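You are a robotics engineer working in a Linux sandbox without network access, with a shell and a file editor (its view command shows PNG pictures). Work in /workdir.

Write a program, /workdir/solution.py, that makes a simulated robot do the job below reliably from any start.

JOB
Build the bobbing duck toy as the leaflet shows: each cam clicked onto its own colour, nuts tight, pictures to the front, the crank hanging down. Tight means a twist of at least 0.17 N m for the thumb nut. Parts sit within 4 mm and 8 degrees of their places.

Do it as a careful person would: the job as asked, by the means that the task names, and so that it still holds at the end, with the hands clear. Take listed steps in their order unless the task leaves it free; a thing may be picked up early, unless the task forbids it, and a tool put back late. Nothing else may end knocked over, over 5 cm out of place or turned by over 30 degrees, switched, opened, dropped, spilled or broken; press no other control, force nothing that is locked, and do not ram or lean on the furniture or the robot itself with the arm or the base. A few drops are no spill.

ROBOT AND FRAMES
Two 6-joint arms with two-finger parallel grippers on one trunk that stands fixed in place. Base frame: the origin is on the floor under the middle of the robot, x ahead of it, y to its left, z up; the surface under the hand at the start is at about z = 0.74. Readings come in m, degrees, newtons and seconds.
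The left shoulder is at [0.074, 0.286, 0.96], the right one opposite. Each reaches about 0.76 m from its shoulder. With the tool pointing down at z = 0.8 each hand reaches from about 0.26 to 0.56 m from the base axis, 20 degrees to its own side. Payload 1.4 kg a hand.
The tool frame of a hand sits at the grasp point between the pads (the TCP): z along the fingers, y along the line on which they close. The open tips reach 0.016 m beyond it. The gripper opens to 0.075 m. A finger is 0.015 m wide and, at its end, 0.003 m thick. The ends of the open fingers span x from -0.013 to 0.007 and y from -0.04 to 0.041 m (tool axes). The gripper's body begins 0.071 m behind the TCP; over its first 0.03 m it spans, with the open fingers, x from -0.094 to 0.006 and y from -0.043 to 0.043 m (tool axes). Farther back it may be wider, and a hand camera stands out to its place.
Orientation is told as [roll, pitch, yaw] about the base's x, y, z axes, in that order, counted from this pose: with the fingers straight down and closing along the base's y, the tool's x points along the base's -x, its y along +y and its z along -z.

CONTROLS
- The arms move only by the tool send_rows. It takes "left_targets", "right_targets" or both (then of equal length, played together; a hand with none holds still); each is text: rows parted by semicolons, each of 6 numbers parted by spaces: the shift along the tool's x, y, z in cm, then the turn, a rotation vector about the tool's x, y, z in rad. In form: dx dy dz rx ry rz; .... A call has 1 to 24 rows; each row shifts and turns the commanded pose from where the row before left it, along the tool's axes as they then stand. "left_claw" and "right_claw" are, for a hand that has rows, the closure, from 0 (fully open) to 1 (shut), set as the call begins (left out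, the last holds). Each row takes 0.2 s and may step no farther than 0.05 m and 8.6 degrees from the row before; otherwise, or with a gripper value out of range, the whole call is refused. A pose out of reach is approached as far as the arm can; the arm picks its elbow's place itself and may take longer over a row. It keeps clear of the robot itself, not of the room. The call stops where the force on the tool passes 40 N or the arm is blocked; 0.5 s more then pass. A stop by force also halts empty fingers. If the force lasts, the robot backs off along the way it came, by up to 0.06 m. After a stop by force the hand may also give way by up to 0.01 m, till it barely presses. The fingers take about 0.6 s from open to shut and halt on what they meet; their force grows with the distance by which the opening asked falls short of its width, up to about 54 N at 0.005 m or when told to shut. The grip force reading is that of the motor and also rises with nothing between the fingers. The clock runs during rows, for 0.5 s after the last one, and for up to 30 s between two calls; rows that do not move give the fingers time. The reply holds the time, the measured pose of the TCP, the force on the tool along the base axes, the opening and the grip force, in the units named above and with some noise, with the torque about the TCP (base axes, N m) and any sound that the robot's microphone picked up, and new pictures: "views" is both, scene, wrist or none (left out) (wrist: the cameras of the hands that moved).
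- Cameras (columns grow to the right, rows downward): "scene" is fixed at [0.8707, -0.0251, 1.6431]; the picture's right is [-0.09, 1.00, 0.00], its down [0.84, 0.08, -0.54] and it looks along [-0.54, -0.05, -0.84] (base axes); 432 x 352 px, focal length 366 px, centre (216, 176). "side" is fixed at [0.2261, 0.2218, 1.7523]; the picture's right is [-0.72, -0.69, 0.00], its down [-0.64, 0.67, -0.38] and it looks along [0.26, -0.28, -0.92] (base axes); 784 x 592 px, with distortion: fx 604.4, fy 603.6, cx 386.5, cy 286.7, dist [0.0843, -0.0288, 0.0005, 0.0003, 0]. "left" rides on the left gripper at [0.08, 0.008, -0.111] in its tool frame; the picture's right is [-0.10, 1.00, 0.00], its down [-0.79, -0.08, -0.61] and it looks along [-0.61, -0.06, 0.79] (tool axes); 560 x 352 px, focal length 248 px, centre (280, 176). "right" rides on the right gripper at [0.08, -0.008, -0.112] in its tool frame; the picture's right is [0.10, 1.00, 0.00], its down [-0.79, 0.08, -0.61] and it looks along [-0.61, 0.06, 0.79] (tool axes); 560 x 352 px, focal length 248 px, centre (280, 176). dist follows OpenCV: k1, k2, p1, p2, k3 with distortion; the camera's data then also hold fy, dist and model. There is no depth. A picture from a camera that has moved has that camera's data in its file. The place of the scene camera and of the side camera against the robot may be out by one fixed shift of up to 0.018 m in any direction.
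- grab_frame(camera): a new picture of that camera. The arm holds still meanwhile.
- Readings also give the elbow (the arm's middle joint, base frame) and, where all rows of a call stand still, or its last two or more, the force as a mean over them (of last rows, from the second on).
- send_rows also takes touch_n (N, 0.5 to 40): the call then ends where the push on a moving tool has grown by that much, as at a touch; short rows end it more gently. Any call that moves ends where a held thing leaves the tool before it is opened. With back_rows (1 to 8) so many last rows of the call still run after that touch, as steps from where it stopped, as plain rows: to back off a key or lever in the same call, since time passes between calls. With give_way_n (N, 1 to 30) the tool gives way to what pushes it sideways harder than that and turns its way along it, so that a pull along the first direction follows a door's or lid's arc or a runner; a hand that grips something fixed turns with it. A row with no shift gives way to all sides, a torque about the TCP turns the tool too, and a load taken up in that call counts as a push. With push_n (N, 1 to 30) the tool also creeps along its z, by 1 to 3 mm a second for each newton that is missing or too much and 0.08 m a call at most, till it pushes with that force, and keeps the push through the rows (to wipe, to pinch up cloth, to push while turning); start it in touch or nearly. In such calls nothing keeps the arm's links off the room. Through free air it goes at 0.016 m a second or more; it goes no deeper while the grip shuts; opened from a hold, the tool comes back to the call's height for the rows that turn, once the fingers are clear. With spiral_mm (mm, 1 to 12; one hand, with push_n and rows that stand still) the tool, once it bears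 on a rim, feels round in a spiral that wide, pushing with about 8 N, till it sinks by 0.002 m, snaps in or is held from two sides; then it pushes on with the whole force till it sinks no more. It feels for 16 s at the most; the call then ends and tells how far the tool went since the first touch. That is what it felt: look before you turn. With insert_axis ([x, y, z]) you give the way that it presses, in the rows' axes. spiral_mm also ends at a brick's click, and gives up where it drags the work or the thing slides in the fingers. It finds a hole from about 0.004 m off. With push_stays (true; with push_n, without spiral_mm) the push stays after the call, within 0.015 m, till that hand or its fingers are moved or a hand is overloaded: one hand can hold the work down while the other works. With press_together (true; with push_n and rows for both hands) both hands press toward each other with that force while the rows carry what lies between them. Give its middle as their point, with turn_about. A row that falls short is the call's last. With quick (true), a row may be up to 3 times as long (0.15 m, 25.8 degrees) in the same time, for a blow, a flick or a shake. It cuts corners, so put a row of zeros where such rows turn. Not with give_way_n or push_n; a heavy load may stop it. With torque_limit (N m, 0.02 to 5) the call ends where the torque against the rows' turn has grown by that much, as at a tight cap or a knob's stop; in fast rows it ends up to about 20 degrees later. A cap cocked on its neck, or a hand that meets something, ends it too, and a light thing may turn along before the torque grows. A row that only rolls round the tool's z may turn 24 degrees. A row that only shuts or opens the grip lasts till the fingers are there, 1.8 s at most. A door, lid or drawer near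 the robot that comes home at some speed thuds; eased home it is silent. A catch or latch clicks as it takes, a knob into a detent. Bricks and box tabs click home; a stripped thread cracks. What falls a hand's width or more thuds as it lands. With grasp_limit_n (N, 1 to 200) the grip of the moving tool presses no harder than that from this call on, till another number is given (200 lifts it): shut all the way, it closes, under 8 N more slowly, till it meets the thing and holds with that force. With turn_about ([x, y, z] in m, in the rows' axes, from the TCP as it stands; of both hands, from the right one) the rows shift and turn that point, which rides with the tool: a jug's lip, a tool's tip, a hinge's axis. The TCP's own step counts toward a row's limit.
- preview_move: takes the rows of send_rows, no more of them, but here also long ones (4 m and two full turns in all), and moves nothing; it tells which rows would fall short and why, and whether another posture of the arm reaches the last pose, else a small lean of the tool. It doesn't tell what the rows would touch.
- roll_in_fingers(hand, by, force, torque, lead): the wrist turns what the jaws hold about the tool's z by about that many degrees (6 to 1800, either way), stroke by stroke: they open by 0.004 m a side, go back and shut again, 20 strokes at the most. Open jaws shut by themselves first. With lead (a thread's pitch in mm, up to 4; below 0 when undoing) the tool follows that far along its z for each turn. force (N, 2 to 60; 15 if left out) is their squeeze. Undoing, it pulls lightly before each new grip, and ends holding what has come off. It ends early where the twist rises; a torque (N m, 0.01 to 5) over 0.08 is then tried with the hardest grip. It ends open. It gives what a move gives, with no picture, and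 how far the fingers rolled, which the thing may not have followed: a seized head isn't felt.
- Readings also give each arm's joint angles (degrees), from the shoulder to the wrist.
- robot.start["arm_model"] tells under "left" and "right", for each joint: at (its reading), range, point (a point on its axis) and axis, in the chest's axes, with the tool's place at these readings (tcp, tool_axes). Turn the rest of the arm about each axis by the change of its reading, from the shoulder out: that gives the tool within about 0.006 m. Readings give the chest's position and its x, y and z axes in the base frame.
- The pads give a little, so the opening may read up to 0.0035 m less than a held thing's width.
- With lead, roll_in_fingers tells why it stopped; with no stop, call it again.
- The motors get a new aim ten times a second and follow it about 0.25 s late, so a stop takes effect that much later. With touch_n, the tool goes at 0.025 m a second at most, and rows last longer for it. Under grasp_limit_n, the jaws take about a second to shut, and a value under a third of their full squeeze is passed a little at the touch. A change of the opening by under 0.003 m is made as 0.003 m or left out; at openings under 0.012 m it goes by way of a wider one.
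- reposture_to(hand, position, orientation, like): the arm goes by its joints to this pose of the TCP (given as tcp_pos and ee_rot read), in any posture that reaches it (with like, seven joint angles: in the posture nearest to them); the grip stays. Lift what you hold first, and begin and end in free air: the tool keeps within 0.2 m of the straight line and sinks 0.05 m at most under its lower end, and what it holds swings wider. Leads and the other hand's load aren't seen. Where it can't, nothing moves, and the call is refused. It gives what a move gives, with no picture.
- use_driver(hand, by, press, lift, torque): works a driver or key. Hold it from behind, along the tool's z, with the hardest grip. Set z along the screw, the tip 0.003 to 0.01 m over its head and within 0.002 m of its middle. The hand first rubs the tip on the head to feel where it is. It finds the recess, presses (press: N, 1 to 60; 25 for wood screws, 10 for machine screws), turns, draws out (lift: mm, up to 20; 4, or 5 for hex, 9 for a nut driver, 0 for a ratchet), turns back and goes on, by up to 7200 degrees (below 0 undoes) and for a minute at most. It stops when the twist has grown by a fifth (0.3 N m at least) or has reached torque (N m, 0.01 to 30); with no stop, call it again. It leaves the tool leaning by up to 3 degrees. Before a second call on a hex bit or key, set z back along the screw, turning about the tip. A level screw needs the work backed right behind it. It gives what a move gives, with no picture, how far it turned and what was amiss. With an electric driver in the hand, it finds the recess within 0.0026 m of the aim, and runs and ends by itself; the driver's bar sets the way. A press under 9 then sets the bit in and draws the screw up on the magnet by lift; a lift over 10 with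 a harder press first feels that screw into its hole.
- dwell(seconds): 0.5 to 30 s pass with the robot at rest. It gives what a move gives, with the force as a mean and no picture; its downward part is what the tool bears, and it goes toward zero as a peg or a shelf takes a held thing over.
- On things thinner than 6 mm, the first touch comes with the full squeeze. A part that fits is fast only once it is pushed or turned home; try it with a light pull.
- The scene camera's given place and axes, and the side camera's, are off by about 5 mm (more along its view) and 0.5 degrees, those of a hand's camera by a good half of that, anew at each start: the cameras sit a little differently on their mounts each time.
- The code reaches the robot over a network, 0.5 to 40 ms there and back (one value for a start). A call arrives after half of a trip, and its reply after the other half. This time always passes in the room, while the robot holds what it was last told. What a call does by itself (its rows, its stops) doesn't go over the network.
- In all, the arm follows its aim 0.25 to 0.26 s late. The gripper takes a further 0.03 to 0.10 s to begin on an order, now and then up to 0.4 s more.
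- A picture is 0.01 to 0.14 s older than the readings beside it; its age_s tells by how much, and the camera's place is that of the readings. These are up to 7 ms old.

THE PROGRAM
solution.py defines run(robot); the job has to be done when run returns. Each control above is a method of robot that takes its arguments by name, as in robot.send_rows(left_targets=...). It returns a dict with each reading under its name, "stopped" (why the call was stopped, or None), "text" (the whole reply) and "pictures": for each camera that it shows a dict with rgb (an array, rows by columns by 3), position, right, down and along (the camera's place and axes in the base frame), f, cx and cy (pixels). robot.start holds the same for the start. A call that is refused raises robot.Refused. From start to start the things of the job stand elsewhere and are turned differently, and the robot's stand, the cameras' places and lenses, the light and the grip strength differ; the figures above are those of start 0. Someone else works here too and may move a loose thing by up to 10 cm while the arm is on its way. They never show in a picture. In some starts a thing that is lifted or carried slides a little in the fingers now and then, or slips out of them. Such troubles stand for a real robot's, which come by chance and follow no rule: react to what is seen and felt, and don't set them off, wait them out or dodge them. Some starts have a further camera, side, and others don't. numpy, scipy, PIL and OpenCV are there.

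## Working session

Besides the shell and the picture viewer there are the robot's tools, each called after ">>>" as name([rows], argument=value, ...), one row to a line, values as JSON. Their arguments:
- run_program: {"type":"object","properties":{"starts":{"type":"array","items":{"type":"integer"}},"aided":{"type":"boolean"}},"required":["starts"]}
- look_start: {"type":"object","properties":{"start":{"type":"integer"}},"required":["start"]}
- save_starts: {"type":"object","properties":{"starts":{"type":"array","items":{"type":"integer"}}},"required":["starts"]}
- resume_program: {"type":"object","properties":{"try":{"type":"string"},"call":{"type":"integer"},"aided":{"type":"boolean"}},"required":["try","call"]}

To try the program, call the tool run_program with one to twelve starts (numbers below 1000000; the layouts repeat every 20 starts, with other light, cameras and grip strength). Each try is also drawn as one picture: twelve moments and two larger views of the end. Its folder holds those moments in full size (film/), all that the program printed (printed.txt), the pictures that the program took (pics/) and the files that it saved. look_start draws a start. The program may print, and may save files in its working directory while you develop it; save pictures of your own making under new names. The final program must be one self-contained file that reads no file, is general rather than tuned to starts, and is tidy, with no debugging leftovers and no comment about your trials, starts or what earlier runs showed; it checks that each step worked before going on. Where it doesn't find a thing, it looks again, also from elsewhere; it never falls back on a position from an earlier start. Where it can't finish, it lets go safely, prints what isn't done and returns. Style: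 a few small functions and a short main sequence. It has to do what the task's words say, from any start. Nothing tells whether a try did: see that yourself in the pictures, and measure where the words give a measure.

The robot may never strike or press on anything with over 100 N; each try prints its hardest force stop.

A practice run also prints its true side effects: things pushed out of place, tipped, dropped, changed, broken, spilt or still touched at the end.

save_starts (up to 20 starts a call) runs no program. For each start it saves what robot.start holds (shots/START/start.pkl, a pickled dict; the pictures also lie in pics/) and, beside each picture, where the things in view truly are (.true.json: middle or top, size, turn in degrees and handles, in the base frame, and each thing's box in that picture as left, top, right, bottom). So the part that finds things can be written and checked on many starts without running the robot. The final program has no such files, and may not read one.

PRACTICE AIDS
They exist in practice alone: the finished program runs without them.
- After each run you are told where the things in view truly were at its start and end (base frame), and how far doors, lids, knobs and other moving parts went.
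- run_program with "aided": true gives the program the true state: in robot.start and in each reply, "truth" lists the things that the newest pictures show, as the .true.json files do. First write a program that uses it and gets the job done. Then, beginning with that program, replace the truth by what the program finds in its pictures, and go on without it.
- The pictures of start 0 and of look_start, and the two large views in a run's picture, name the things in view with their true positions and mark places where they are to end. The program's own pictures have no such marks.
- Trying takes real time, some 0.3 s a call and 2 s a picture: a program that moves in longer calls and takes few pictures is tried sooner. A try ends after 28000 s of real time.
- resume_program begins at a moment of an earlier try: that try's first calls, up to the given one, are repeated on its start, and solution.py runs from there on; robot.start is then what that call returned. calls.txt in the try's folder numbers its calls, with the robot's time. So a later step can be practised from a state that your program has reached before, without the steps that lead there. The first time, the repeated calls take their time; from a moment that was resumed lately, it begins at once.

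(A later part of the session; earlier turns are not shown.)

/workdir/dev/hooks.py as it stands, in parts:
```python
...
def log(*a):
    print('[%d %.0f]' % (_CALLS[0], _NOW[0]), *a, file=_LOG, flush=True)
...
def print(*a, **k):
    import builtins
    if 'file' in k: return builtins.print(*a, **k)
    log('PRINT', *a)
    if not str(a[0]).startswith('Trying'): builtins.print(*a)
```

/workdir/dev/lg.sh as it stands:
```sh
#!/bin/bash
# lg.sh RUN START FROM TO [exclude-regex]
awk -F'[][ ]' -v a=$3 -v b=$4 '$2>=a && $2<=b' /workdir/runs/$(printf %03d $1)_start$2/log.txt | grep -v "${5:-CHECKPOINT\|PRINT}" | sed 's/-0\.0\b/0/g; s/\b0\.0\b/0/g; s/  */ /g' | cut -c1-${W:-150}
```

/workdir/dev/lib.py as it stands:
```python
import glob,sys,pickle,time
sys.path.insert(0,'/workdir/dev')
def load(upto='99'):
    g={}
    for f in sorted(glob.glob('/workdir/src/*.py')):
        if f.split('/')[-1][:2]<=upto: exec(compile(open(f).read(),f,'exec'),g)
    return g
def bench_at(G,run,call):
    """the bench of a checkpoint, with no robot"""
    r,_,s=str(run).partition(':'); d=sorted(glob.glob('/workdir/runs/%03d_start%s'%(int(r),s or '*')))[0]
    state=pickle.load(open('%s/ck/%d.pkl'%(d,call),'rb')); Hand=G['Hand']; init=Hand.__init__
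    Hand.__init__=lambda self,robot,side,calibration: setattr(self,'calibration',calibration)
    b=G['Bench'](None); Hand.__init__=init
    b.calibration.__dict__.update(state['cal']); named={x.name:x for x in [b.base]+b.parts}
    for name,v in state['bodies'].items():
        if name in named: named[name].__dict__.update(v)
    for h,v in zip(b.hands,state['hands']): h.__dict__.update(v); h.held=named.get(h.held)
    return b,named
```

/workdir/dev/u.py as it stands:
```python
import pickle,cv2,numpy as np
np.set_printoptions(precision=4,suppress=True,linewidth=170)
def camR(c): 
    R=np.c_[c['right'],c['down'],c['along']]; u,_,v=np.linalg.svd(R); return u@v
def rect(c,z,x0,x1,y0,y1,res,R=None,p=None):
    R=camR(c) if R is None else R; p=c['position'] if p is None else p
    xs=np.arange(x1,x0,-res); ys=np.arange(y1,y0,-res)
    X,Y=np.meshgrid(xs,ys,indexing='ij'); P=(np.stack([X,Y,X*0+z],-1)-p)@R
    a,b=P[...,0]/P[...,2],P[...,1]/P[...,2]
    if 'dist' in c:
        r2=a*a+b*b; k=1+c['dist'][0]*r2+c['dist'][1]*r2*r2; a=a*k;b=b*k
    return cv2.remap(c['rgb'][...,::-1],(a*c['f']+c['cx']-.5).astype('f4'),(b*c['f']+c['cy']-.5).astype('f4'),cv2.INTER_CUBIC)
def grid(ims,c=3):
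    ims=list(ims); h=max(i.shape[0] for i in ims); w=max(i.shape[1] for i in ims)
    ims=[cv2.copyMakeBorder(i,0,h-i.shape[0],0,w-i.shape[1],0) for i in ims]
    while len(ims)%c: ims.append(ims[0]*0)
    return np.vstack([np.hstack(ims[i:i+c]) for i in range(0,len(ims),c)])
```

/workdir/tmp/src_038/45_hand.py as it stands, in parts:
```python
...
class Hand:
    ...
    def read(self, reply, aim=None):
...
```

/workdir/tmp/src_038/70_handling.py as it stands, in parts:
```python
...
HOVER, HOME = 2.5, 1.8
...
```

```bash
cd /workdir && python3 dev/sm.py 038 2>&1 | cut -c1-700
```

```text
== 038_start20 rchee1 lchee1 cshaf1 bcam3 gcam4 rcam2 pdeck1 lnut1 rnut1 twave1 
  [613] NOT HOME navy wave (-0.8 0.9 -3.2 | -0.1 -2.0 0.5) p1 
  [650] NOT HOME navy wave (-1.9 1.4 -4.0 | 0.7 -2.7 -0.6) p2 
  [673] NOT HOME navy wave (-1.9 1.1 -5.9 | 0.9 -0.7 1.1) p1 
  [702] NOT HOME navy wave (0.0 0.3 6.1 | -5.5 -3.3 1.4) p1 
  [731] NOT HOME navy wave (-0.7 0.3 7.3 | -4.6 -3.6 1.9) p1 
  [784] NOT HOME navy wave (-1.0 0.4 7.7 | -4.4 -3.3 2.0) p3 
  [844] NOT HOME navy wave (-1.8 0.5 6.8 | -4.5 -2.2 0.3) p4 
  [872] NOT HOME navy wave (-2.0 -0.1 7.0 | -4.0 -2.9 0.9) p1 
  [899] NOT HOME navy wave (-1.6 2.1 6.4 | -4.0 -1.5 0.7) p1 
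  [931] NOT HOME navy wave (-1.6 0.5 6.7 | -4.3 -1.5 0.4) p1 
  t=1499 END real 1831 cpu 107
== 038_start21 rchee5 lchee1 cshaf1 bcam1 gcam2 rcam1 pdeck1 lnut1 rnut1 twave1 nwave1 rrod1 grod2 brod1 rduck1 
  [734] NOT HOME green cam's duck (-146.8 -102.0 -135.9 | -0.1 0.0 28.6) p1 gduck1 bduck1 
  [819] NOT HOME right bulrush (0.1 -0.0 3.6 | -1.9 -0.1 -0.4) p1 
  [841] NOT HOME right bulrush (0.1 -0.2 6.1 | 1.0 -0.1 -0.3) p1 
  [867] NOT HOME right bulrush (0.0 0.6 5.5 | -2.5 -0.1 -0.3) p1 
  [890] NOT HOME right bulrush (-0.4 1.5 6.2 | -1.4 0.4 -0.4) p1 
  [916] NOT HOME right bulrush (0.1 0.9 5.8 | -1.5 -0.0 -0.1) p1 
  [940] NOT HOME right bulrush (-0.0 1.7 6.4 | -0.2 0.1 -0.3) p1 
  [980] NOT HOME right bulrush (-0.3 2.1 6.9 | 0.2 0.3 -0.5) p2 
  [1011] NOT HOME right bulrush (-0.4 2.5 7.3 | 0.5 0.3 -0.4) p1 
  [1199] !the right bulrush does not go in p17 
  [1215] NOT HOME right bulrush (-0.0 2.8 6.7 | -0.4 0.0 -0.1) p1 
  t=1749 END real 2347 cpu 129
== 038_start23 rchee1 lchee1 cshaf1 
  [99] !the blue cam is not where it was p0 
  [124] NOT HOME blue cam (-84.7 -221.7 -34.3 | 0.1 -0.0 -149.8) p0 bcam2 gcam1 rcam2 pdeck1 lnut1 rnut1 twave1 nwave1 rrod1 grod2 brod1 
  [716] NOT HOME red cam's duck (-125.3 -221.0 -143.5 | 0.1 -0.0 -0.7) p1 rduck1 
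  [743] !no way was found to carry the green cam's duck p0 + + + + + + + + + 
  t=1302 END real 1665 cpu 150
== 038_start24 rchee2 lchee4 cshaf1 
  [134] NOT HOME blue cam (-90.9 -302.0 -49.8 | 90.2 1.2 0.9) p0 
  [158] NOT HOME blue cam (16.5 -224.5 -34.2 | 0.1 -0.1 151.6) p0 bcam3 gcam1 rcam2 pdeck2 
  [324] !the left nut has slid in the fingers p0 
  [536] NOT HOME left nut (-2.9 1.4 0.1 | -0.4 0.2 -1.0) p17 
  [619] NOT HOME left nut lost p5 
  [667] !the left nut was not found p0 + 
  [754] !the left nut is not where it was p0 
  [793] !no way was found to carry the left nut p0 + + + 
  t=1375 END real 1529 cpu 216
== 038_start27 rchee1 lchee1 cshaf1 bcam1 gcam1 rcam1 pdeck7 lnut3 rnut3 twave1 nwave1 rrod1 
  [692] !the right hand did not get to its grip p0 grod1 brod1 rduck2 gduck2 bduck1 
  [850] NOT HOME right bulrush (0.0 0.5 5.9 | 0.5 -0.1 0.2) p1 
  [1035] !the right bulrush does not go in p17 
  [1054] NOT HOME right bulrush (0.1 -2.1 6.1 | -1.1 -0.2 -0.1) p1 
  [1082] NOT HOME right bulrush (-0.6 1.4 5.7 | -1.2 -0.3 0.1) p1 
  [1105] NOT HOME right bulrush (-0.1 -0.7 5.6 | 1.4 0.1 0.1) p1 
  [1161] NOT HOME right bulrush (-0.8 1.3 3.4 | -0.1 0.3 0.4) p4 
  [1184] NOT HOME right bulrush (-0.2 0.9 5.5 | -0.9 -0.3 -0.1) p1 
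  [1371] !the right bulrush does not go in p17 + + <stop@1724> 
  t=2208 END real 3177 cpu 141
== 038_start28 rchee1 lchee1 cshaf1 bcam1 
  [140] NOT HOME green cam (-90.7 -341.1 -49.3 | 89.9 -0.1 -0.2) p0 
  [163] NOT HOME green cam (38.1 -255.3 -42.1 | 0.1 0.1 60.4) p0 gcam1 rcam2 pdeck1 lnut1 rnut1 twave1 nwave1 rrod1 grod12 
  [934] NOT HOME blue cam's rod (-3.7 -0.8 -2.0 | -0.8 1.2 -0.3) p7 brod1 rduck2 gduck1 
  [1017] !no way was found to carry the blue cam's duck p0 + + + + + + + + + 
  t=1621 END real 2176 cpu 163
== 038_start30 
  [12] !no way was found to carry the right cheek p0 + + + + + + + + + 
  t=43 END real 61 cpu 17
== 038_start32 rchee4 lchee1 cshaf1 bcam2 gcam1 
  [213] NOT HOME red cam (33.5 -309.2 -50.2 | 89.9 0.2 0.1) p0 
  [229] !the red cam is not seen between the fingers p0 
  [242] NOT HOME red cam (24.9 -317.2 -46.3 | 0.0 0.0 58.9) p0 rcam1 pdeck1 lnut1 rnut1 
  [607] !no way was found to carry the teal wave p0 + + + + + + + + + 
  t=1072 END real 1391 cpu 107
== 038_start34 rchee1 lchee3 cshaf2 bcam1 gcam1 
  [354] !the red cam does not go in p0 + 
  [653] NOT HOME red cam (23.9 -351.7 -46.4 | 1.0 -0.4 -2.8) p0 
  [657] !the red cam is not where it was p0 
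  [657] !no way was found to carry the red cam p0 + + + + + 
  t=808 END real 1216 cpu 154
== 038_start35 rchee1 lchee1 cshaf1 
  [118] NOT HOME blue cam (50.2 -228.1 -48.9 | 89.7 0.0 0.1) p0 
  [138] NOT HOME blue cam (47.6 -223.5 -33.5 | -0.0 -0.0 61.0) p0 bcam1 gcam2 rcam1 pdeck2 lnut1 rnut1 twave1 nwave1 rrod1 grod1 brod1 
  [731] !no way was found to carry the red cam's duck p0 + + + + + + + + + 
  t=1275 END real 1618 cpu 151
== 038_start38 rchee1 lchee1 cshaf1 bcam3 gcam1 
  [180] NOT HOME red cam (34.8 -308.9 -49.6 | 90.1 -0.1 -0.2) p0 
  [208] NOT HOME red cam (-142.1 285.6 -46.1 | -0.1 -0.1 -179.0) p0 rcam1 pdeck1 lnut1 
  [438] !the right nut is not where it was p0 rnut1 twave1 nwave1 rrod1 grod2 brod1 rduck2 
  [773] NOT HOME green cam's duck (-127.5 -232.1 -135.7 | -0.1 0.0 -0.8) p1 gduck1 bduck1 
  [853] NOT HOME right bulrush (-0.0 -0.1 6.8 | -0.1 0.2 0.4) p1 
  [1037] !the right bulrush does not go in p17 
  [1075] NOT HOME right bulrush (0.0 -3.4 6.6 | -0.3 -0.2 -0.2) p3 
  [1259] !the right bulrush does not go in p17 + 
  [1503] NOT HOME right bulrush (-0.0 -2.6 6.7 | 0.2 0.1 0.1) p6 
  [1530] NOT HOME right bulrush (0.3 -2.5 6.7 | 0.2 -0.2 -0.2) p1 
  [1714] !the right bulrush does not go in p17 
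  [1751] NOT HOME right bulrush (-0.2 -2.4 6.8 | 0.8 0.1 0.2) p3 
  [1939] !the right bulrush does not go in p17 <stop@1941> 
  t=2477 END real 3683 cpu 185
== 038_start39 rchee1 lchee1 cshaf1 
  [116] NOT HOME blue cam (51.6 -227.4 -49.6 | 89.9 -0.1 -0.1) p0 
  [136] NOT HOME blue cam (53.9 -225.0 -34.0 | 0.1 0.0 151.0) p0 bcam2 gcam1 rcam2 pdeck1 lnut1 rnut1 twave1 nwave1 rrod1 grod1 brod3 
  [733] NOT HOME red cam's duck (-114.4 -243.8 -143.6 | -0.2 -0.0 -0.6) p1 rduck1 gduck1 bduck1 
  [832] NOT HOME right bulrush (-0.1 -0.0 5.9 | 1.6 -0.0 0.3) p1 
  [1017] !the right bulrush does not go in p17 
  [1053] NOT HOME right bulrush (-0.1 -1.9 6.3 | 1.2 -0.2 -0.1) p3 
  [1237] !the right bulrush does not go in p17 + 
  [1439] NOT HOME right bulrush (-0.1 -1.5 5.8 | 1.2 -0.0 -0.1) p2 
  [1467] NOT HOME right bulrush (0.1 -1.6 5.8 | 0.9 -0.1 -0.2) p1 
  [1651] !the right bulrush does not go in p17 
  [1668] NOT HOME right bulrush (-0.1 -1.8 6.3 | 1.0 0.2 0.1) p1 
  [1852] !the right bulrush does not go in p17 <stop@1854> 
  t=2434 END real 3561 cpu 183
```

```bash
cd /workdir && dev/lg.sh 38 27 820 850; echo; dev/lg.sh 38 20 585 613; sed -n 86,122p src/35_search.py
```

```text
[821 1317] LOOK 125 r (0.3 -0.8 0.2 | 0 0 -0.1) 0.97/775 0.95/41 1.00/65 
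[821 1317] fit blue cam's duck ok 0.87/63 (0 -0.8 0.6 | -1.1 -0.1 0.2) s2
[821 1317] fit blue cam's rod NO 0.50/5 (0 0 0 | 0 0 0) s0
[822 1318] slide_in [0. 0.] from (0.1 0 15.1 | 0 0 0.1)
[825 1322] press 4 ((0, 0, 0),) (0.5 -0.1 -2.0 | 0 -0.1 -0.1) -> (1.0 -0.4 -2.5 | -0.1 -0.1 -0.2) [1.0, 0.2, 5.3]
[825 1322] slide_in -> True (1.0 -0.4 -2.5 | -0.1 -0.1 -0.2)
[830 1328] LOOK 126 r (-0.1 -0.3 -0.3 | 0 0.1 -0.1) 0.94/732 1.00/30 1.00/68 
[830 1328] fit blue cam's duck ok 0.77/59 (-0.7 -1.0 0.9 | 0.7 -1.6 0.1) s2
[830 1328] DONE blue cam's duck (-0.4 0.5 -0.7 | 1.0 -1.9 -0.1)
[830 1328] take right bulrush right w4 lean 10 leeway 12
[834 1339] LOOK 127 r (-1.3 0.6 -0.2 | -0.1 0 0.1) 0.97/572 0.97/507 0.00/0 
[834 1339] fit right bulrush ok 0.84/53 (-0.1 0.2 0 | 0 0 -0.4) s0
[836 1342] LOOK 128 r (-0.5 0.2 0 | -0.1 0 0) 0.98/602 0.97/505 0.00/0 
[836 1342] fit right bulrush ok 0.87/63 (-0.1 0.3 0 | -0.1 0 0.3) s0
[839 1346] take -> width 3.2/3.2 grasp off (-0.2 0 0.4 | 0 0.2 0)
[839 1346] put right bulrush -> base (-48.7 -72.0 24.0 | 0 -3.0 0)
[841 1351] LOOK 129 r (0 0.3 0.3 | 0.1 -0.1 0) 0.98/540 0.95/93 0.99/176 base(0 -0.6 0 | 0 0 0.1) 
[841 1351] fit right bulrush ok 0.90/58 (0.4 -0.5 0.1 | -0.5 -0.3 0.2) s1
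[844 1354] LOOK 130 r (0.1 0.1 0.3 | 0 -0.1 0) 0.98/561 0.92/91 0.99/195 
[844 1354] fit right bulrush ok 0.92/58 (0.4 -0.6 0.1 | -0.6 -0.3 0.2) s1
[844 1354] slide_in [0. 0.] from (0.6 -0.1 10.1 | -0.2 0.1 -0.2)
[846 1357] press 2 ((0, 0, 0),) (0.2 0 1.2 | -0.1 0.1 0.1) -> (-0.1 0.5 0.2 | -0.1 0.1 0.2) [-2.1, -2.0, 1.1]
[846 1357] slide_in -> True (-0.1 0.5 0.2 | -0.1 0.1 0.2)
[850 1362] LOOK 131 r (0.1 -0.2 -0.4 | 0 0 -0.1) 0.98/534 0.95/130 1.00/162 
[850 1362] fit right bulrush ok 0.81/47 (0.4 0 -0.1 | 0.6 2.8 0.1) s2
[850 1362] NOT HOME right bulrush (0 0.5 5.9 | 0.5 -0.1 0.2)
[850 1362] take right bulrush right w4 lean 11 leeway 28

[588 1017] LOOK 86 l (1.0 1.2 0.1 | 0 -0.2 0.2) 0.91/374 0.97/493 0.98/52 base(1.3 1.1 0 | 0 0 0) 
[588 1017] fit navy wave ok 0.93/130 (0 0.5 0 | 0 0 0) s0
[590 1020] LOOK 87 l (0.2 -0.3 0.5 | 0 -0.1 0) 0.89/367 0.97/548 0.95/38 base(0.6 0.4 0 | 0 0 0.1) 
[590 1020] fit navy wave ok 0.83/129 (-0.1 -0.4 0 | 0 0.1 0) s0
[593 1024] take -> width 3.2/3.2 grasp off (0.2 0 -0.8 | 0 0.2 0)
[593 1024] put navy wave -> pond deck (19.0 0 16.0 | 0 0 0)
[595 1029] LOOK 88 l (-1.0 0.8 -1.3 | 0.3 0.3 0) 0.93/422 0.99/77 1.00/26 base(-1.1 -0.4 0 | 0 0 -0.1) 
[595 1029] fit navy wave ok 0.89/87 (0.1 0 -0.1 | -0.1 -0.1 -0.2) s1
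[595 1029] fit pond deck ok 0.92/170 (-0.7 0.8 0 | 0 0 0) s2
[597 1031] LOOK 89 l (0 -0.2 0 | 0 0 -0.1) 0.94/415 0.96/75 1.00/22 
[597 1031] fit navy wave ok 0.86/88 (0.1 0 -0.1 | -0.1 0 -0.2) s1
[597 1031] fit pond deck ok 0.96/162 (-0.8 1.0 0 | 0 0 0.2) s2
[603 1036] slide_in [0. 0.] from (0.6 -0.3 15.7 | 0.1 0 0.2)
[606 1040] press 2 ((0, 0, 0),) (0.1 -0.2 -0.3 | -0.1 -0.1 -0.2) -> (0.3 0 -1.0 | -0.1 -0.2 0) [0, -0.9, 1.1]
[606 1040] slide_in -> True (0.3 0 -1.0 | -0.1 -0.2 0)
[613 1056] LOOK 90 r (0 0.4 -0.5 | 0 0.1 0) 0.95/254 0.99/342 0.67/21 base(-1.4 -0.2 0 | 0 0 -0.1) 
[613 1056] fit navy wave ok 0.91/122 (-0.2 -0.1 -2.1 | 0 -1.9 0.2) s2
[613 1056] NOT HOME navy wave (-0.8 0.9 -3.2 | -0.1 -2.0 0.5)
[613 1056] take navy wave right w4 lean 10 leeway 12
    centre = np.array([left + width / 2, top + height / 2])
    scale = min(1.0, 45 * np.linalg.norm(photo.on_level(centre, level) - photo.pose[:3, 3]) / (size * photo.focal))
    border = 160
    small = np.pad(cv2.resize(evidence, None, fx=scale, fy=scale, interpolation=cv2.INTER_AREA), border)
    reach = int(min(max(width, height) * scale / 2 + 4, 40))
    matches = []
    for rest, yaw in itertools.product(resting_poses(shape), range(0, 360, 10)):
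        middle = level + apply(rest, shape.corners)[:, 2].max() / 2
        place = pose((*photo.on_level(centre, middle)[:2], level), turn(Z, yaw)) @ rest
        picture, corner = silhouette(photo, shape, place, scale)
        template = (1.4 * picture - 0.4 * cv2.dilate(picture, np.ones((5, 5)))).astype(np.float32)
        u, v = (corner + border - reach).clip(0)
        window = small[v:v + len(picture) + 2 * reach, u:u + picture.shape[1] + 2 * reach]
        if min(np.subtract(window.shape, picture.shape)) >= 0:
            _, score, _, spot = cv2.minMaxLoc(cv2.matchTemplate(window, template, cv2.TM_CCORR))
            shift = photo.on_level(centre + (np.add(spot, (u, v)) - border - corner) / scale, middle) - photo.on_level(centre, middle)
            matches.append((score / scale ** 2, shifted(place, shift)))
    return sorted(matches, key=lambda match: -match[0])


def sightings(drawing, shape):
    """For each patch of the shape's colours that the drawing does not explain: the likeliest poses."""
    photo = drawing.photo
    hidden = cv2.dilate((drawing.paints == "finger")[drawing.face].astype(np.uint8), np.ones((9, 9))) > 0
    mask, own = unexplained(drawing, shape, ~hidden)
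    evidence = np.where(hidden, 0, 1.6 * mask + 0.4 * own - 1).astype(np.float32)
    near_own = cv2.dilate(cv2.morphologyEx(own.astype(np.uint8), cv2.MORPH_OPEN, np.ones((3, 3))), np.ones((9, 9)))
    _, _, boxes, centres = cv2.connectedComponentsWithStats(near_own * mask)
    smallest = np.prod(np.sort(np.ptp(shape.corners, axis=0))[:2])
    for box, centre in sorted(zip(boxes[1:], centres[1:]), key=lambda pair: -pair[0][4]):
        nearness = drawing.nearness[int(centre[1]), int(centre[0])]
        ground = apply(photo.pose, photo.rays(centre) / nearness) if nearness > 0 else photo.on_level(centre, TABLE_TOP)
        distance = apply(inverse(photo.pose), ground)[2]
        on_table = TABLE_X[0] < ground[0] < TABLE_X[1] and TABLE_Y[0] < ground[1] < TABLE_Y[1] and distance > 0
        if on_table and box[4] * (distance / photo.focal) ** 2 > 0.35 * smallest:
            matches = []
            for level in {round(ground[2]), 0} if ground[2] > 1 else {round(ground[2])}:
```

```bash
cd /workdir && python3 dev/lk.py 38:27 131 "right bulrush" && cat dev/view.py | head -30
```

```text
import sys; sys.path.insert(0,'/workdir/dev')
from u import *
def zoom(rgb,x0,y0,x1,y1,s,ticks=10,gamma=1.0):
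    im=np.ascontiguousarray(rgb[y0:y1,x0:x1,::-1]).astype(np.uint8)
    if gamma!=1: im=(255*(im/255.)**gamma).astype(np.uint8)
    im=cv2.resize(im,None,fx=s,fy=s,interpolation=cv2.INTER_CUBIC)
    if ticks:
        for x in range(-(-x0//ticks)*ticks,x1,ticks):
            u=int((x-x0+.5)*s); cv2.line(im,(u,0),(u,6),(255,0,255))
            if x%(2*ticks)==0: cv2.putText(im,str(x),(u-10,16),0,0.35,(255,0,255))
        for y in range(-(-y0//ticks)*ticks,y1,ticks):
            v=int((y-y0+.5)*s); cv2.line(im,(0,v),(6,v),(255,0,255))
            if y%(2*ticks)==0: cv2.putText(im,str(y),(8,v+4),0,0.35,(255,0,255))
    return im
```

View /workdir/tmp/a.png

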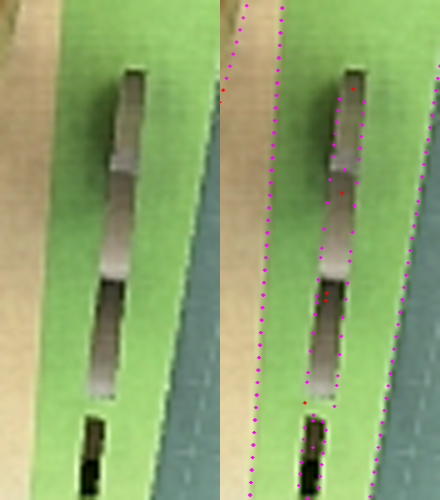

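```bash
cd /workdir && dev/lg.sh 38 24 305 350 | head -50; cat dev/t28.py
```

```text
[305 529] press 8 ((0, 1.5, 0),) (-1.0 1.4 7.9 | 1.0 -0.2 0.2) -> (-1.3 0.9 -0.6 | 0.7 1.0 0.1) [0.8, 0, 7.1]
[305 529] slide_in -> True (-1.3 0.9 -0.6 | 0.7 1.0 0.1)
[309 533] LOOK 57 r (0.1 0.2 -0.2 | 0 -0.1 0.1) 0.88/584 0.88/128 0.96/89 base(0.2 -1.2 0 | 0 0 -0.1) 
[309 533] fit pond deck ok 0.90/417 (1.4 0.8 -0.1 | -0.1 -0.1 -0.1) s3
[309 533] DONE pond deck (-0.1 1.3 0.2 | 0.5 1.0 0)
[309 533] take left nut right w25 lean 0 leeway 22
[313 547] LOOK 58 r (1.6 -1.5 0.1 | -0.3 -0.2 -0.1) 0.97/642 0.89/54 0.00/0 
[313 547] fit left nut ok 0.93/63 (0.2 -0.1 0 | 0 0 -0.2) s0
[315 549] LOOK 59 r (0.5 0.1 0.1 | 0 0 0.1) 0.96/627 0.90/31 0.00/0 
[315 549] fit left nut ok 0.84/72 (-0.1 -0.1 0 | 0 0 0) s0
[320 555] take -> width 23.2/23.2 grasp off (0.2 0 0.7 | 0 0.1 0)
[320 555] put left nut -> base (16.0 80.0 110.0 | 0 0 -150.0)
[324 568] LOOK 60 r (-1.6 -1.9 -0.7 | -0.2 0.4 0) 0.81/681 0.96/300 0.73/83 base(0.2 1.2 0 | 0 0 -0.1) 
[324 568] fit left nut NO 0.47/50 (0 0 0 | 0 0 0) s0
[324 568] fit left nut ok 0.69/46 (-1.2 1.3 -3.5 | -1.6 -1.6 0) s1
[324 568] TROUBLE the left nut has slid in the fingers
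[324 568] put left nut -> base (16.0 80.0 110.0 | 0 0 -150.0)
[326 573] LOOK 61 r (0 -0.1 0.2 | 0 0 0) 0.80/655 0.97/290 0.82/89 
[326 573] fit left nut NO 0.59/46 (0 0 0 | 0 0 0) s0
[326 573] fit left nut NO 0.59/46 (0 0 0 | 0 0 0) s0
[328 577] LOOK 62 r (-0.1 0 0.2 | 0 0 0) 0.79/636 0.91/326 0.95/81 
[328 577] fit left nut ok 0.69/46 (-0.1 0 -0.1 | 0 0 0) s0
[328 577] slide_in [0. 0.] from (-0.2 -0.3 10.4 | 0 0.1 -0.3)
[331 581] press 4 ((0, 0, 0),) (-0.1 -0.1 4.3 | 0 0 -0.3) -> (0.1 -0.2 4.3 | -0.2 0.3 -0.6) [-2.5, -1.8, 5.9]
[332 582] press 4 ((0, 1.5, 0),) (0.1 -0.2 4.3 | -0.2 0.3 -0.6) -> (0.1 -0.2 4.3 | -0.6 1.4 -0.8) [0.4, 0.8, 6.2]
[333 583] press 4 ((0, -1.5, 0),) (0.1 -0.2 4.3 | -0.6 1.4 -0.8) -> (0.4 -0.4 4.1 | -0.5 0.3 -1.0) [-3.7, -4.9, 4.1]
[334 584] press 4 ((1.5, 0, 0),) (0.4 -0.4 4.1 | -0.5 0.3 -1.0) -> (0.2 -0.3 4.3 | 0.1 0.1 -1.3) [-2.6, -2.8, 3.7]
[335 586] press 4 ((-1.5, 0, 0),) (0.2 -0.3 4.3 | 0.1 0.1 -1.3) -> (0 -0.1 4.4 | -0.6 0.3 -1.4) [1.1, 2.9, 6.6]
[335 586] slide_in -> False (0 -0.1 4.4 | -0.6 0.3 -1.4)
[337 588] LOOK 63 r (0 -0.2 -0.5 | -0.1 0 0) 0.79/619 0.96/287 0.93/81 
[337 588] fit left nut ok 0.69/46 (-0.1 0 0 | 0 0 0) s0
[343 593] slide_in [0. 0.] from (0.3 1.2 7.3 | 0.1 -0.2 -0.1)
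[346 596] press 4 ((0, 0, 0),) (-1.2 0 3.9 | -0.1 0.3 0) -> (-1.3 -0.1 4.1 | -0.1 0.3 0) [0.7, 1.3, 6.5]
[347 598] press 4 ((0, 1.5, 0),) (-1.3 -0.1 4.1 | -0.1 0.3 0) -> (-1.4 0.5 4.1 | -0.2 1.3 -0.3) [1.5, 2.4, 7.4]
[348 599] press 4 ((0, -1.5, 0),) (-1.4 0.5 4.1 | -0.2 1.3 -0.3) -> (-1.3 0.5 3.8 | 0.1 0.4 -0.2) [-3.8, -3.6, 4.0]
[349 600] press 4 ((1.5, 0, 0),) (-1.3 0.5 3.8 | 0.1 0.4 -0.2) -> (-1.6 0.3 4.1 | 0.9 0.3 -0.5) [1.1, 3.4, 6.9]
[350 601] press 4 ((-1.5, 0, 0),) (-1.6 0.3 4.1 | 0.9 0.3 -0.5) -> (-1.7 0.6 3.8 | -0.1 0.2 -0.7) [1.2, 2.7, 7.9]
[350 601] slide_in -> False (-1.7 0.6 3.8 | -0.1 0.2 -0.7)
from lib import *
G=load('79'); globals().update(G)
np.set_printoptions(precision=1,suppress=True,linewidth=200)
for a in sys.argv[1:]:
    run,c,name=a.split(',')
    b,B=bench_at(G,run,int(c)); p=B[name]
    print(a,'kit',b.calibration.kit[:3,3],'base',b.base.pose[:3,3],'part',p.pose[:3,3],np.degrees(rotvec(p.pose)),{s:np.degrees(o) for s,o in b.calibration.offsets.items()})
    P=Planner(b,p)
    for tag,pl,op,rise in [('take',p.pose,P.openings,25)]+[('put',g.pose(),P.widths+PARTING,g.depth+8) for g in goals(p)[:2]]:
        tools=pl@P.grasps; lean=np.degrees(np.arccos(-tools[:,2,2].clip(-1,1)))
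        for h in b.hands:
            lee=np.min([h.leeway(shifted(tools,l*Z)) for l in (0,rise)],0); raw=np.min([joint_leeway(h.joints_at(shifted(tools,l*Z))) for l in (0,rise)],0)
            idx=np.flatnonzero((lee>-4)&(lean<63)&(P.merits==1))
            print(' ',tag,h.side,' '.join('%d:%.0f/%.0f/c%d'%(i,lean[i],lee[i],P.surroundings.clearance(apply(tools[i],gripper_cloud(round(op[i]))))) for i in idx if (i//36)%2==0)[:330])
    try: pl=P.plan(); print('  plan',pl.hand.side,pl.place.body.name)
    except Trouble as t: print('  ',t)
```

```bash
cd /workdir && python3 dev/lk.py 38:24 60,61,62 "left nut"; python3 dev/t28.py "38:30,12,right cheek"
```

```text
38:30,12,right cheek kit [457.7 -61.1 749.4] base [-0.  -0.3  0. ] part [125. 220.  15.] [ 0.  0. 90.] {'left': array([-0.7,  1. ,  0.2, -1.6,  1.1, -1.9]), 'right': array([ 0.3,  0.6,  0.1,  0.8,  0.8, -3.3])}
  take left 30:60/23/c7 31:50/20/c14 32:40/15/c14 33:30/10/c14 34:20/2/c14 174:60/23/c3 175:50/20/c14 176:40/16/c14 177:30/11/c14 178:20/3/c14 292:40/-4/c0 435:30/-3/c7 436:40/-1/c-1 437:50/-1/c-1 438:60/-2/c-1 534:60/-0/c-1 535:50/-2/c-1
  take right 
  put left 30:60/11/c-1 31:50/7/c-1 32:40/-1/c2 174:60/12/c-1 175:50/7/c-1 176:40/0/c-1 318:60/7/c1 319:50/1/c-1 462:60/9/c14 463:50/5/c14 464:40/-4/c14
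  put right 0:0/13/c14 1:10/17/c14 2:20/18/c14 3:30/19/c14 4:40/19/c14 5:50/19/c14 6:60/19/c3 33:30/-2/c10 34:20/3/c10 35:10/8/c14 72:0/13/c10 73:10/11/c10 74:20/8/c10 75:30/1/c10 102:60/19/c5 103:50/19/c14 104:40/19/c14 105:30/18/c10 106:20/16/c10 107:10/15/c10 144:0/13/c14 145:10/17/c14 146:20/19/c14 147:30/19/c14 148:40/20/c14 149:50/19/
  put left 102:60/11/c-1 103:50/7/c-1 104:40/-1/c2 246:60/12/c-1 247:50/7/c-1 248:40/0/c-1 390:60/9/c14 391:50/5/c14 392:40/-4/c14 534:60/7/c1 535:50/1/c-1
  put right 0:0/13/c10 1:10/11/c10 2:20/8/c10 3:30/1/c10 30:60/19/c5 31:50/19/c14 32:40/19/c14 33:30/18/c10 34:20/16/c10 35:10/15/c10 72:0/13/c14 73:10/17/c14 74:20/18/c14 75:30/19/c14 76:40/19/c14 77:50/19/c14 78:60/19/c3 105:30/-2/c10 106:20/3/c10 107:10/8/c14 144:0/13/c10 145:10/11/c10 146:20/9/c10 147:30/3/c10 174:60/20/c-1 175:50/20/c1
   no way was found to carry the right cheek
```

View /workdir/tmp/a.png

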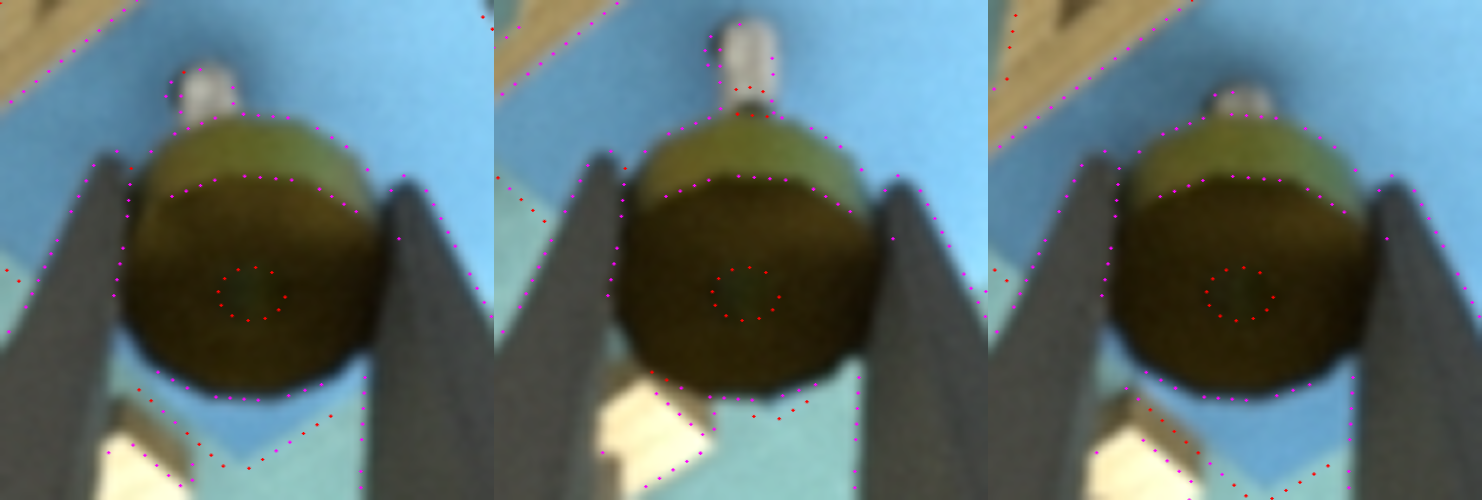

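```bash
cd /workdir && cat > dev/t29.py <<'E'
import glob,re,sys,numpy as np,collections
rows=collections.defaultdict(list)
for d in sorted(glob.glob('runs/%03d_start*'%int(sys.argv[1]))):
    held=None; L=open(d+'/log.txt').read().split('\n')
    for i,l in enumerate(L):
        m=re.match(r'\[(\d+) (\d+)\] (.*)',l)
        if not m: continue
        x=m.group(3)
        if x.startswith('put '): held=x[4:].split(' ->')[0]; first=True
        if x.startswith(('slide_in','hook_on','DONE','NOT HOME')): held=None
        if held and x.startswith('LOOK'):
            y=L[i+1].split('] ',1)[1].strip()
            mm=re.match(r'fit (.*) (ok|NO) ([\d.]+)/(\d+) \((.*) \| (.*)\) s(\d+)',y)
            if mm and mm.group(1)==held:
                v=[float(t) for t in (mm.group(5)+' '+mm.group(6)).split()]
                rows[held.split()[-1]].append((float(mm.group(3)),int(mm.group(4)),int(mm.group(7)),*v))
                if mm.group(2)=='NO' or int(mm.group(7))>3: print(d[-10:],m.group(1),x.split()[1],y,'|',L[i+2].split('] ',1)[1].strip()[:90])
for k,v in rows.items():
    v=np.array(v); print(k,len(v),'share',np.percentile(v[:,0],[0,10,50]).round(2),'n',np.percentile(v[:,1],[0,50]),'s',np.percentile(v[:,2],[50,90,100]),'rms',np.sqrt((v[:,3:]**2).mean(0)).round(2))
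E
python3 dev/t29.py 38
```

```text
38_start21 777 123 fit blue cam's duck NO 0.56/45 (0.0 0.0 0.0 | 0.0 0.0 0.0) s0 | fit blue cam's duck ok 0.65/43 (0.3 2.2 -0.8 | 0.4 -0.1 0.4) s1
38_start24 324 60 fit left nut NO 0.47/50 (0.0 0.0 0.0 | 0.0 0.0 0.0) s0 | fit left nut ok 0.69/46 (-1.2 1.3 -3.5 | -1.6 -1.6 0.0) s1
38_start24 326 61 fit left nut NO 0.59/46 (0.0 0.0 0.0 | 0.0 0.0 0.0) s0 | fit left nut NO 0.59/46 (0.0 0.0 0.0 | 0.0 0.0 0.0) s0
38_start27 178 36 fit pond deck ok 0.79/429 (0.1 0.7 -0.9 | 1.4 -0.9 0.4) s4 | LOOK 37 r (0.1 0.3 0.3 | 0.1 -0.1 0.0) 0.97/573 0.74/62 1.00/2
38_start27 181 37 fit pond deck ok 0.83/430 (0.2 0.7 -0.9 | 1.3 -1.2 0.3) s4 | slide_in [0. 0.] from (-0.1 0.0 32.5 | 0.0 0.1 0.2)
38_start32 229 41 fit red cam NO 0.00/0 (0.0 0.0 0.0 | 0.0 0.0 0.0) s0 | fit red cam NO 0.00/0 (0.0 0.0 0.0 | 0.0 0.0 0.0) s0
38_start35 81 16 fit crank shaft ok 0.88/201 (-0.5 0.2 1.8 | 0.3 0.1 -0.2) s4 | LOOK 17 r (0.6 -0.4 0.4 | 0.0 -0.1 -0.1) 0.98/262 0.98/95 0.98/224
38_start35 83 17 fit crank shaft ok 0.88/202 (-0.4 0.1 1.8 | 0.2 0.3 -0.2) s4 | slide_in [0. 0.] from (-0.2 -0.7 41.9 | -0.1 0.1 -0.0)
38_start38 785 129 fit green cam's duck NO 0.57/69 (0.0 0.0 0.0 | 0.0 0.0 0.0) s0 | fit green cam's duck NO 0.59/69 (0.0 0.0 0.0 | 0.0 0.0 0.0) s0
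38_start39 250 48 fit pond deck ok 0.81/364 (0.6 -0.4 -0.3 | -0.3 -1.3 -0.2) s4 | LOOK 49 l (-0.4 -0.3 0.1 | 0.0 -0.0 -0.0) 0.89/457 0.97/58 0.00/0
38_start39 254 49 fit pond deck ok 0.79/366 (0.6 -0.3 -0.4 | -0.4 -1.2 -0.2) s4 | slide_in [0. 0.] from (-1.0 0.2 31.2 | 0.3 0.3 -0.1)
cheek 44 share [0.67 0.73 0.86] n [144. 178.] s [2. 3. 3.] rms [0.4  0.85 0.46 0.81 0.22 0.11]
shaft 22 share [0.82 0.85 0.88] n [185. 202.] s [2. 2. 4.] rms [0.17 0.2  0.88 0.18 0.68 0.18]
cam 98 share [0.   0.75 0.86] n [ 0. 73.] s [1. 2. 3.] rms [0.1  0.35 0.42 0.36 0.5  0.12]
deck 20 share [0.66 0.78 0.9 ] n [364.  423.5] s [2. 4. 4.] rms [0.28 0.3  0.49 0.52 0.66 0.23]
nut 41 share [0.47 0.7  0.87] n [42. 49.] s [1. 2. 2.] rms [0.18 0.23 0.29 0.28 0.21 0.  ]
wave 50 share [0.69 0.77 0.88] n [ 81. 108.] s [1. 2. 2.] rms [0.19 0.24 0.16 0.28 0.31 0.3 ]
rod 44 share [0.7  0.76 0.82] n [38. 61.] s [1. 2. 3.] rms [0.73 0.62 0.23 0.42 0.54 0.1 ]
duck 38 share [0.56 0.67 0.82] n [43. 63.] s [1. 2. 2.] rms [0.07 0.4  0.32 0.63 0.14 0.14]
bulrush 80 share [0.67 0.77 0.88] n [32.  58.5] s [2. 2. 3.] rms [0.55 0.49 0.14 0.3  0.35 0.32]
```

```bash
cd /workdir && cat src/40_kinematics.py; cat dev/feas.py
```

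```text
# ---------------------------------------------------------------- kinematics

POINTING_DOWN = np.diag([-1.0, 1.0, -1.0])
UPPER_ARM, FOREARM, FOREARM_BEND = 264.0, np.hypot(245, 60), np.arctan2(60, 245)
WRIST_LINK, WRIST_IN_TOOL = 74.1, np.array([-44.0, 0.0, -166.2])
LOWER_LIMITS = np.radians([-140, -85, 34, -85, -85, -115])
UPPER_LIMITS = np.radians([140, 115, 172, 85, 85, 115])
ROW_UNITS, ROW_RESOLUTION = np.repeat([10.0, 1.0], 3), np.repeat([100, 10000], 3)
SIDE = {"left": 1, "right": -1}


def arm_root(hand):
    return np.array([60.0, 300.0 * SIDE[hand], 960.0])


def forward(hand, joints):
    """The tool's pose in the base frame, and its six-by-six Jacobian."""
    links = ((0, 0, 0), (20, 0, 0), (0, 0, UPPER_ARM), (245, 0, 60), (0, 0, -WRIST_LINK), (0, 0, 0))
    angles = joints - np.radians([0, 0, 90, 90, 0, 0])
    frame, points, axes = pose(arm_root(hand)), [], []
    for link, axis, angle in zip(links, (Z, Y, Y, Y, X, Z), angles):
        frame = frame @ pose(link, turn(axis, np.degrees(angle)))
        points.append(frame[:3, 3])
        axes.append(frame[:3, :3] @ axis)
    tool = frame @ pose(rotation=POINTING_DOWN) @ pose(-WRIST_IN_TOOL)
    return tool, np.r_[np.cross(axes, tool[:3, 3] - points).T, np.transpose(axes)]


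def joints_for(hand, tool):
    """The joint angles for one pose of the tool or for many; a stretched elbow where it is out of reach."""
    axes = tool[..., :3, :3]
    x, y, z = (axes @ WRIST_IN_TOOL + tool[..., :3, 3] - arm_root(hand)).T
    swing = np.arctan2(y, x)
    first, second, third = np.swapaxes((axes @ POINTING_DOWN).T, 0, 1)
    ahead, aside = np.cos(swing) * first + np.sin(swing) * second, np.cos(swing) * second - np.sin(swing) * first
    pitch, lean, roll = np.arctan2(ahead[2], third[2]), -np.arcsin(aside[2].clip(-1, 1)), np.arctan2(aside[0], aside[1])
    out, up = np.hypot(x, y) - 20 + WRIST_LINK * np.sin(pitch), z + WRIST_LINK * np.cos(pitch)
    bend = np.arccos(np.clip((out ** 2 + up ** 2 - UPPER_ARM ** 2 - FOREARM ** 2) / (2 * UPPER_ARM * FOREARM), -1, 1))
    shoulder = np.arctan2(out, up) - np.arctan2(FOREARM * np.sin(bend), UPPER_ARM + FOREARM * np.cos(bend))
    elbow = bend + FOREARM_BEND
    return np.array([swing, shoulder, elbow, pitch + np.pi - shoulder - elbow, lean, roll]).T


def joint_leeway(joints):
    """How many degrees the joint nearest to its limit has left; those of an opening elbow count for little."""
    return np.degrees(np.minimum((joints - LOWER_LIMITS) * (1, 1, 0.3, 1, 1, 1), UPPER_LIMITS - joints).min(-1))


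def raised(hand, joints, height):
    """Joint angles that hold the tool higher, and otherwise as nearly the same as their limits allow."""
    target = shifted(forward(hand, joints)[0], height * Z)
    exact = joints_for(hand, target)
    joints = exact.clip(LOWER_LIMITS, UPPER_LIMITS)
    weights = np.array([0.2, 0.2, 1, 60, 60, 60])
    for _ in range(0 if joint_leeway(exact) >= 0 else 5):
        place, jacobian = forward(hand, joints)
        miss = np.r_[target[:3, 3] - place[:3, 3], rotvec(target[:3, :3] @ place[:3, :3].T)]
        joints = joints + lsq_linear(np.r_[jacobian * weights[:, None], 10 * np.eye(6)], np.r_[miss * weights, np.zeros(6)],
                                     (LOWER_LIMITS - joints, UPPER_LIMITS - joints), "bvls").x
    return joints


def read_joints(hand, reply):
    """The joint angles, from all the readings that tell of them."""
    side = SIDE[hand]
    told = np.radians(np.delete(reply[f"{hand}_joint angles"], 2) - np.array([0, 0, 0, 0, 90, 0]))
    joints = told * [-side, 1, 1, 1, side, side]
    tool, jacobian = forward(hand, joints)
    rotation = Rotation.from_euler("xyz", reply[f"{hand}_ee_rot"], degrees=True).as_matrix() @ POINTING_DOWN
    miss = np.r_[np.multiply(reply[f"{hand}_tcp_pos"], 1000) - tool[:3, 3], rotvec(rotation @ tool[:3, :3].T)]
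    weights = np.r_[np.full(3, 1 / 0.1), np.full(3, 1 / 0.001)]
    rows = np.r_[jacobian * weights[:, None], np.eye(6) / 0.001]
    return joints + np.linalg.lstsq(rows, np.r_[miss * weights, np.zeros(6)], rcond=None)[0]


def rows_text(command, poses):
    """The rows that lead the commanded pose through the poses, and the pose that they leave it in."""
    rows = []
    for place in poses:
        digits = difference(command, place) / ROW_UNITS * ROW_RESOLUTION
        step = np.round(digits) * (np.abs(digits).max() > 1) / ROW_RESOLUTION
        command = nudged(command, step * ROW_UNITS)
        rows.append(" ".join(f"{value:.4f}" for value in step))
    return "; ".join(rows), command


def joint_steps(start, end, degrees=3.0):
    count = int(np.degrees(np.linalg.norm((end - start) * (1, 1, 1, 0.8, 0.6, 0.5))) / degrees) + 1
    return list(np.linspace(start, end, count + 1)[1:])


def row_share(hand, start, end):
    """How much of a row's length it takes to get from some joint angles to others."""
    step = difference(forward(hand, start)[0], forward(hand, end)[0])
    return max(np.linalg.norm(step[:3]) / 42, np.degrees(np.linalg.norm(step[3:])) / 7.5)


def thinned(hand, path, corners):
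    """The path without its start, in rows of a fair length that keep its corners."""
    rows = [path[0]]
    for i, joints in enumerate(path[1:], 1):
        if row_share(hand, rows[-1], joints) > 0.5 or i in corners or i == len(path) - 1:
            rows += [joints] * (1 + (i in corners))
    return rows[1:]
from lib import *
G=load('79'); globals().update(G)
np.set_printoptions(precision=1,suppress=True,linewidth=200)
def bench(c,seed=None):
    init=Hand.__init__
    def fake(self,robot,side,cal): self.side,self.calibration,self.held,self.sag=side,cal,None,0
    Hand.__init__=fake; b=Bench(None); Hand.__init__=init
    cal=b.calibration; cal.kit=pose((*c,749)); B={p.name:p for p in b.parts}
    if seed is not None:
        step=np.random.default_rng(seed).multivariate_normal(np.zeros(28),cal.spread)
        for name,columns in cal.columns.items():
            cal.offsets[name]=cal.offsets[name]+step[columns[:6]]; cal.footings[name]=nudged(cal.footings[name],step[columns[6:]])
    for c,y in(('red',-335),('blue',-270),('green',-205)): B[c+' cam'].pose=pose((50,y,CAMS[c][2]-CAMS[c][1]))
    B['left nut'].pose=pose((-135,-225,0)); B['right nut'].pose=pose((-135,-305,0))
    for c,p in zip(SEATS,((-35,-201),(-55,-273),(-35,-345))): B[c+" cam's duck"].pose=pose((*p,0))
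    return b,B
centres=[(359,-110),(359,-60),(359,90),(409,-60),(409,40),(459,-60),(459,-10)]
def describe(b,p,pl):
    h=pl.hand; t0,t1=p.pose@pl.approach,pl.place.pose()@pl.grasp; R=b.relief(p)
    return '%s%s w%2d t%2d L%2d/%2d c%d/%d'%(h.side[0],'*' if pl.place.body is b.mat else ' ',pl.width,np.degrees(np.arccos(-t0[2,2].clip(-1,1))),min(99,h.leeway(t0)),h.leeway(shifted(t1,(pl.place.depth+8)*Z)),min(9,R.clearance(apply(t0,gripper_cloud(round(pl.opening))))),min(9,R.clearance(apply(t1,gripper_cloud(round(min(75,pl.width+6)))))))
if __name__=='__main__':
    print(centres); W=[bench(c) for c in centres]
    for k in range(len(W[0][0].parts)):
        out=[]; t=time.time()
        for b,B in W:
            p=b.parts[k]
            if len(sys.argv)<2 or p.kind in sys.argv[1:]:
                try: out.append(describe(b,p,Planner(b,p).plan()))
                except (Trouble,ValueError): out.append('none'.ljust(23))
            p.pose=p.goal; p.mounted=True
        if out: print('%-12s'%p.name[:12].replace("cam's",''),'|'.join(out),'%.0fs'%(time.time()-t),flush=True)
```

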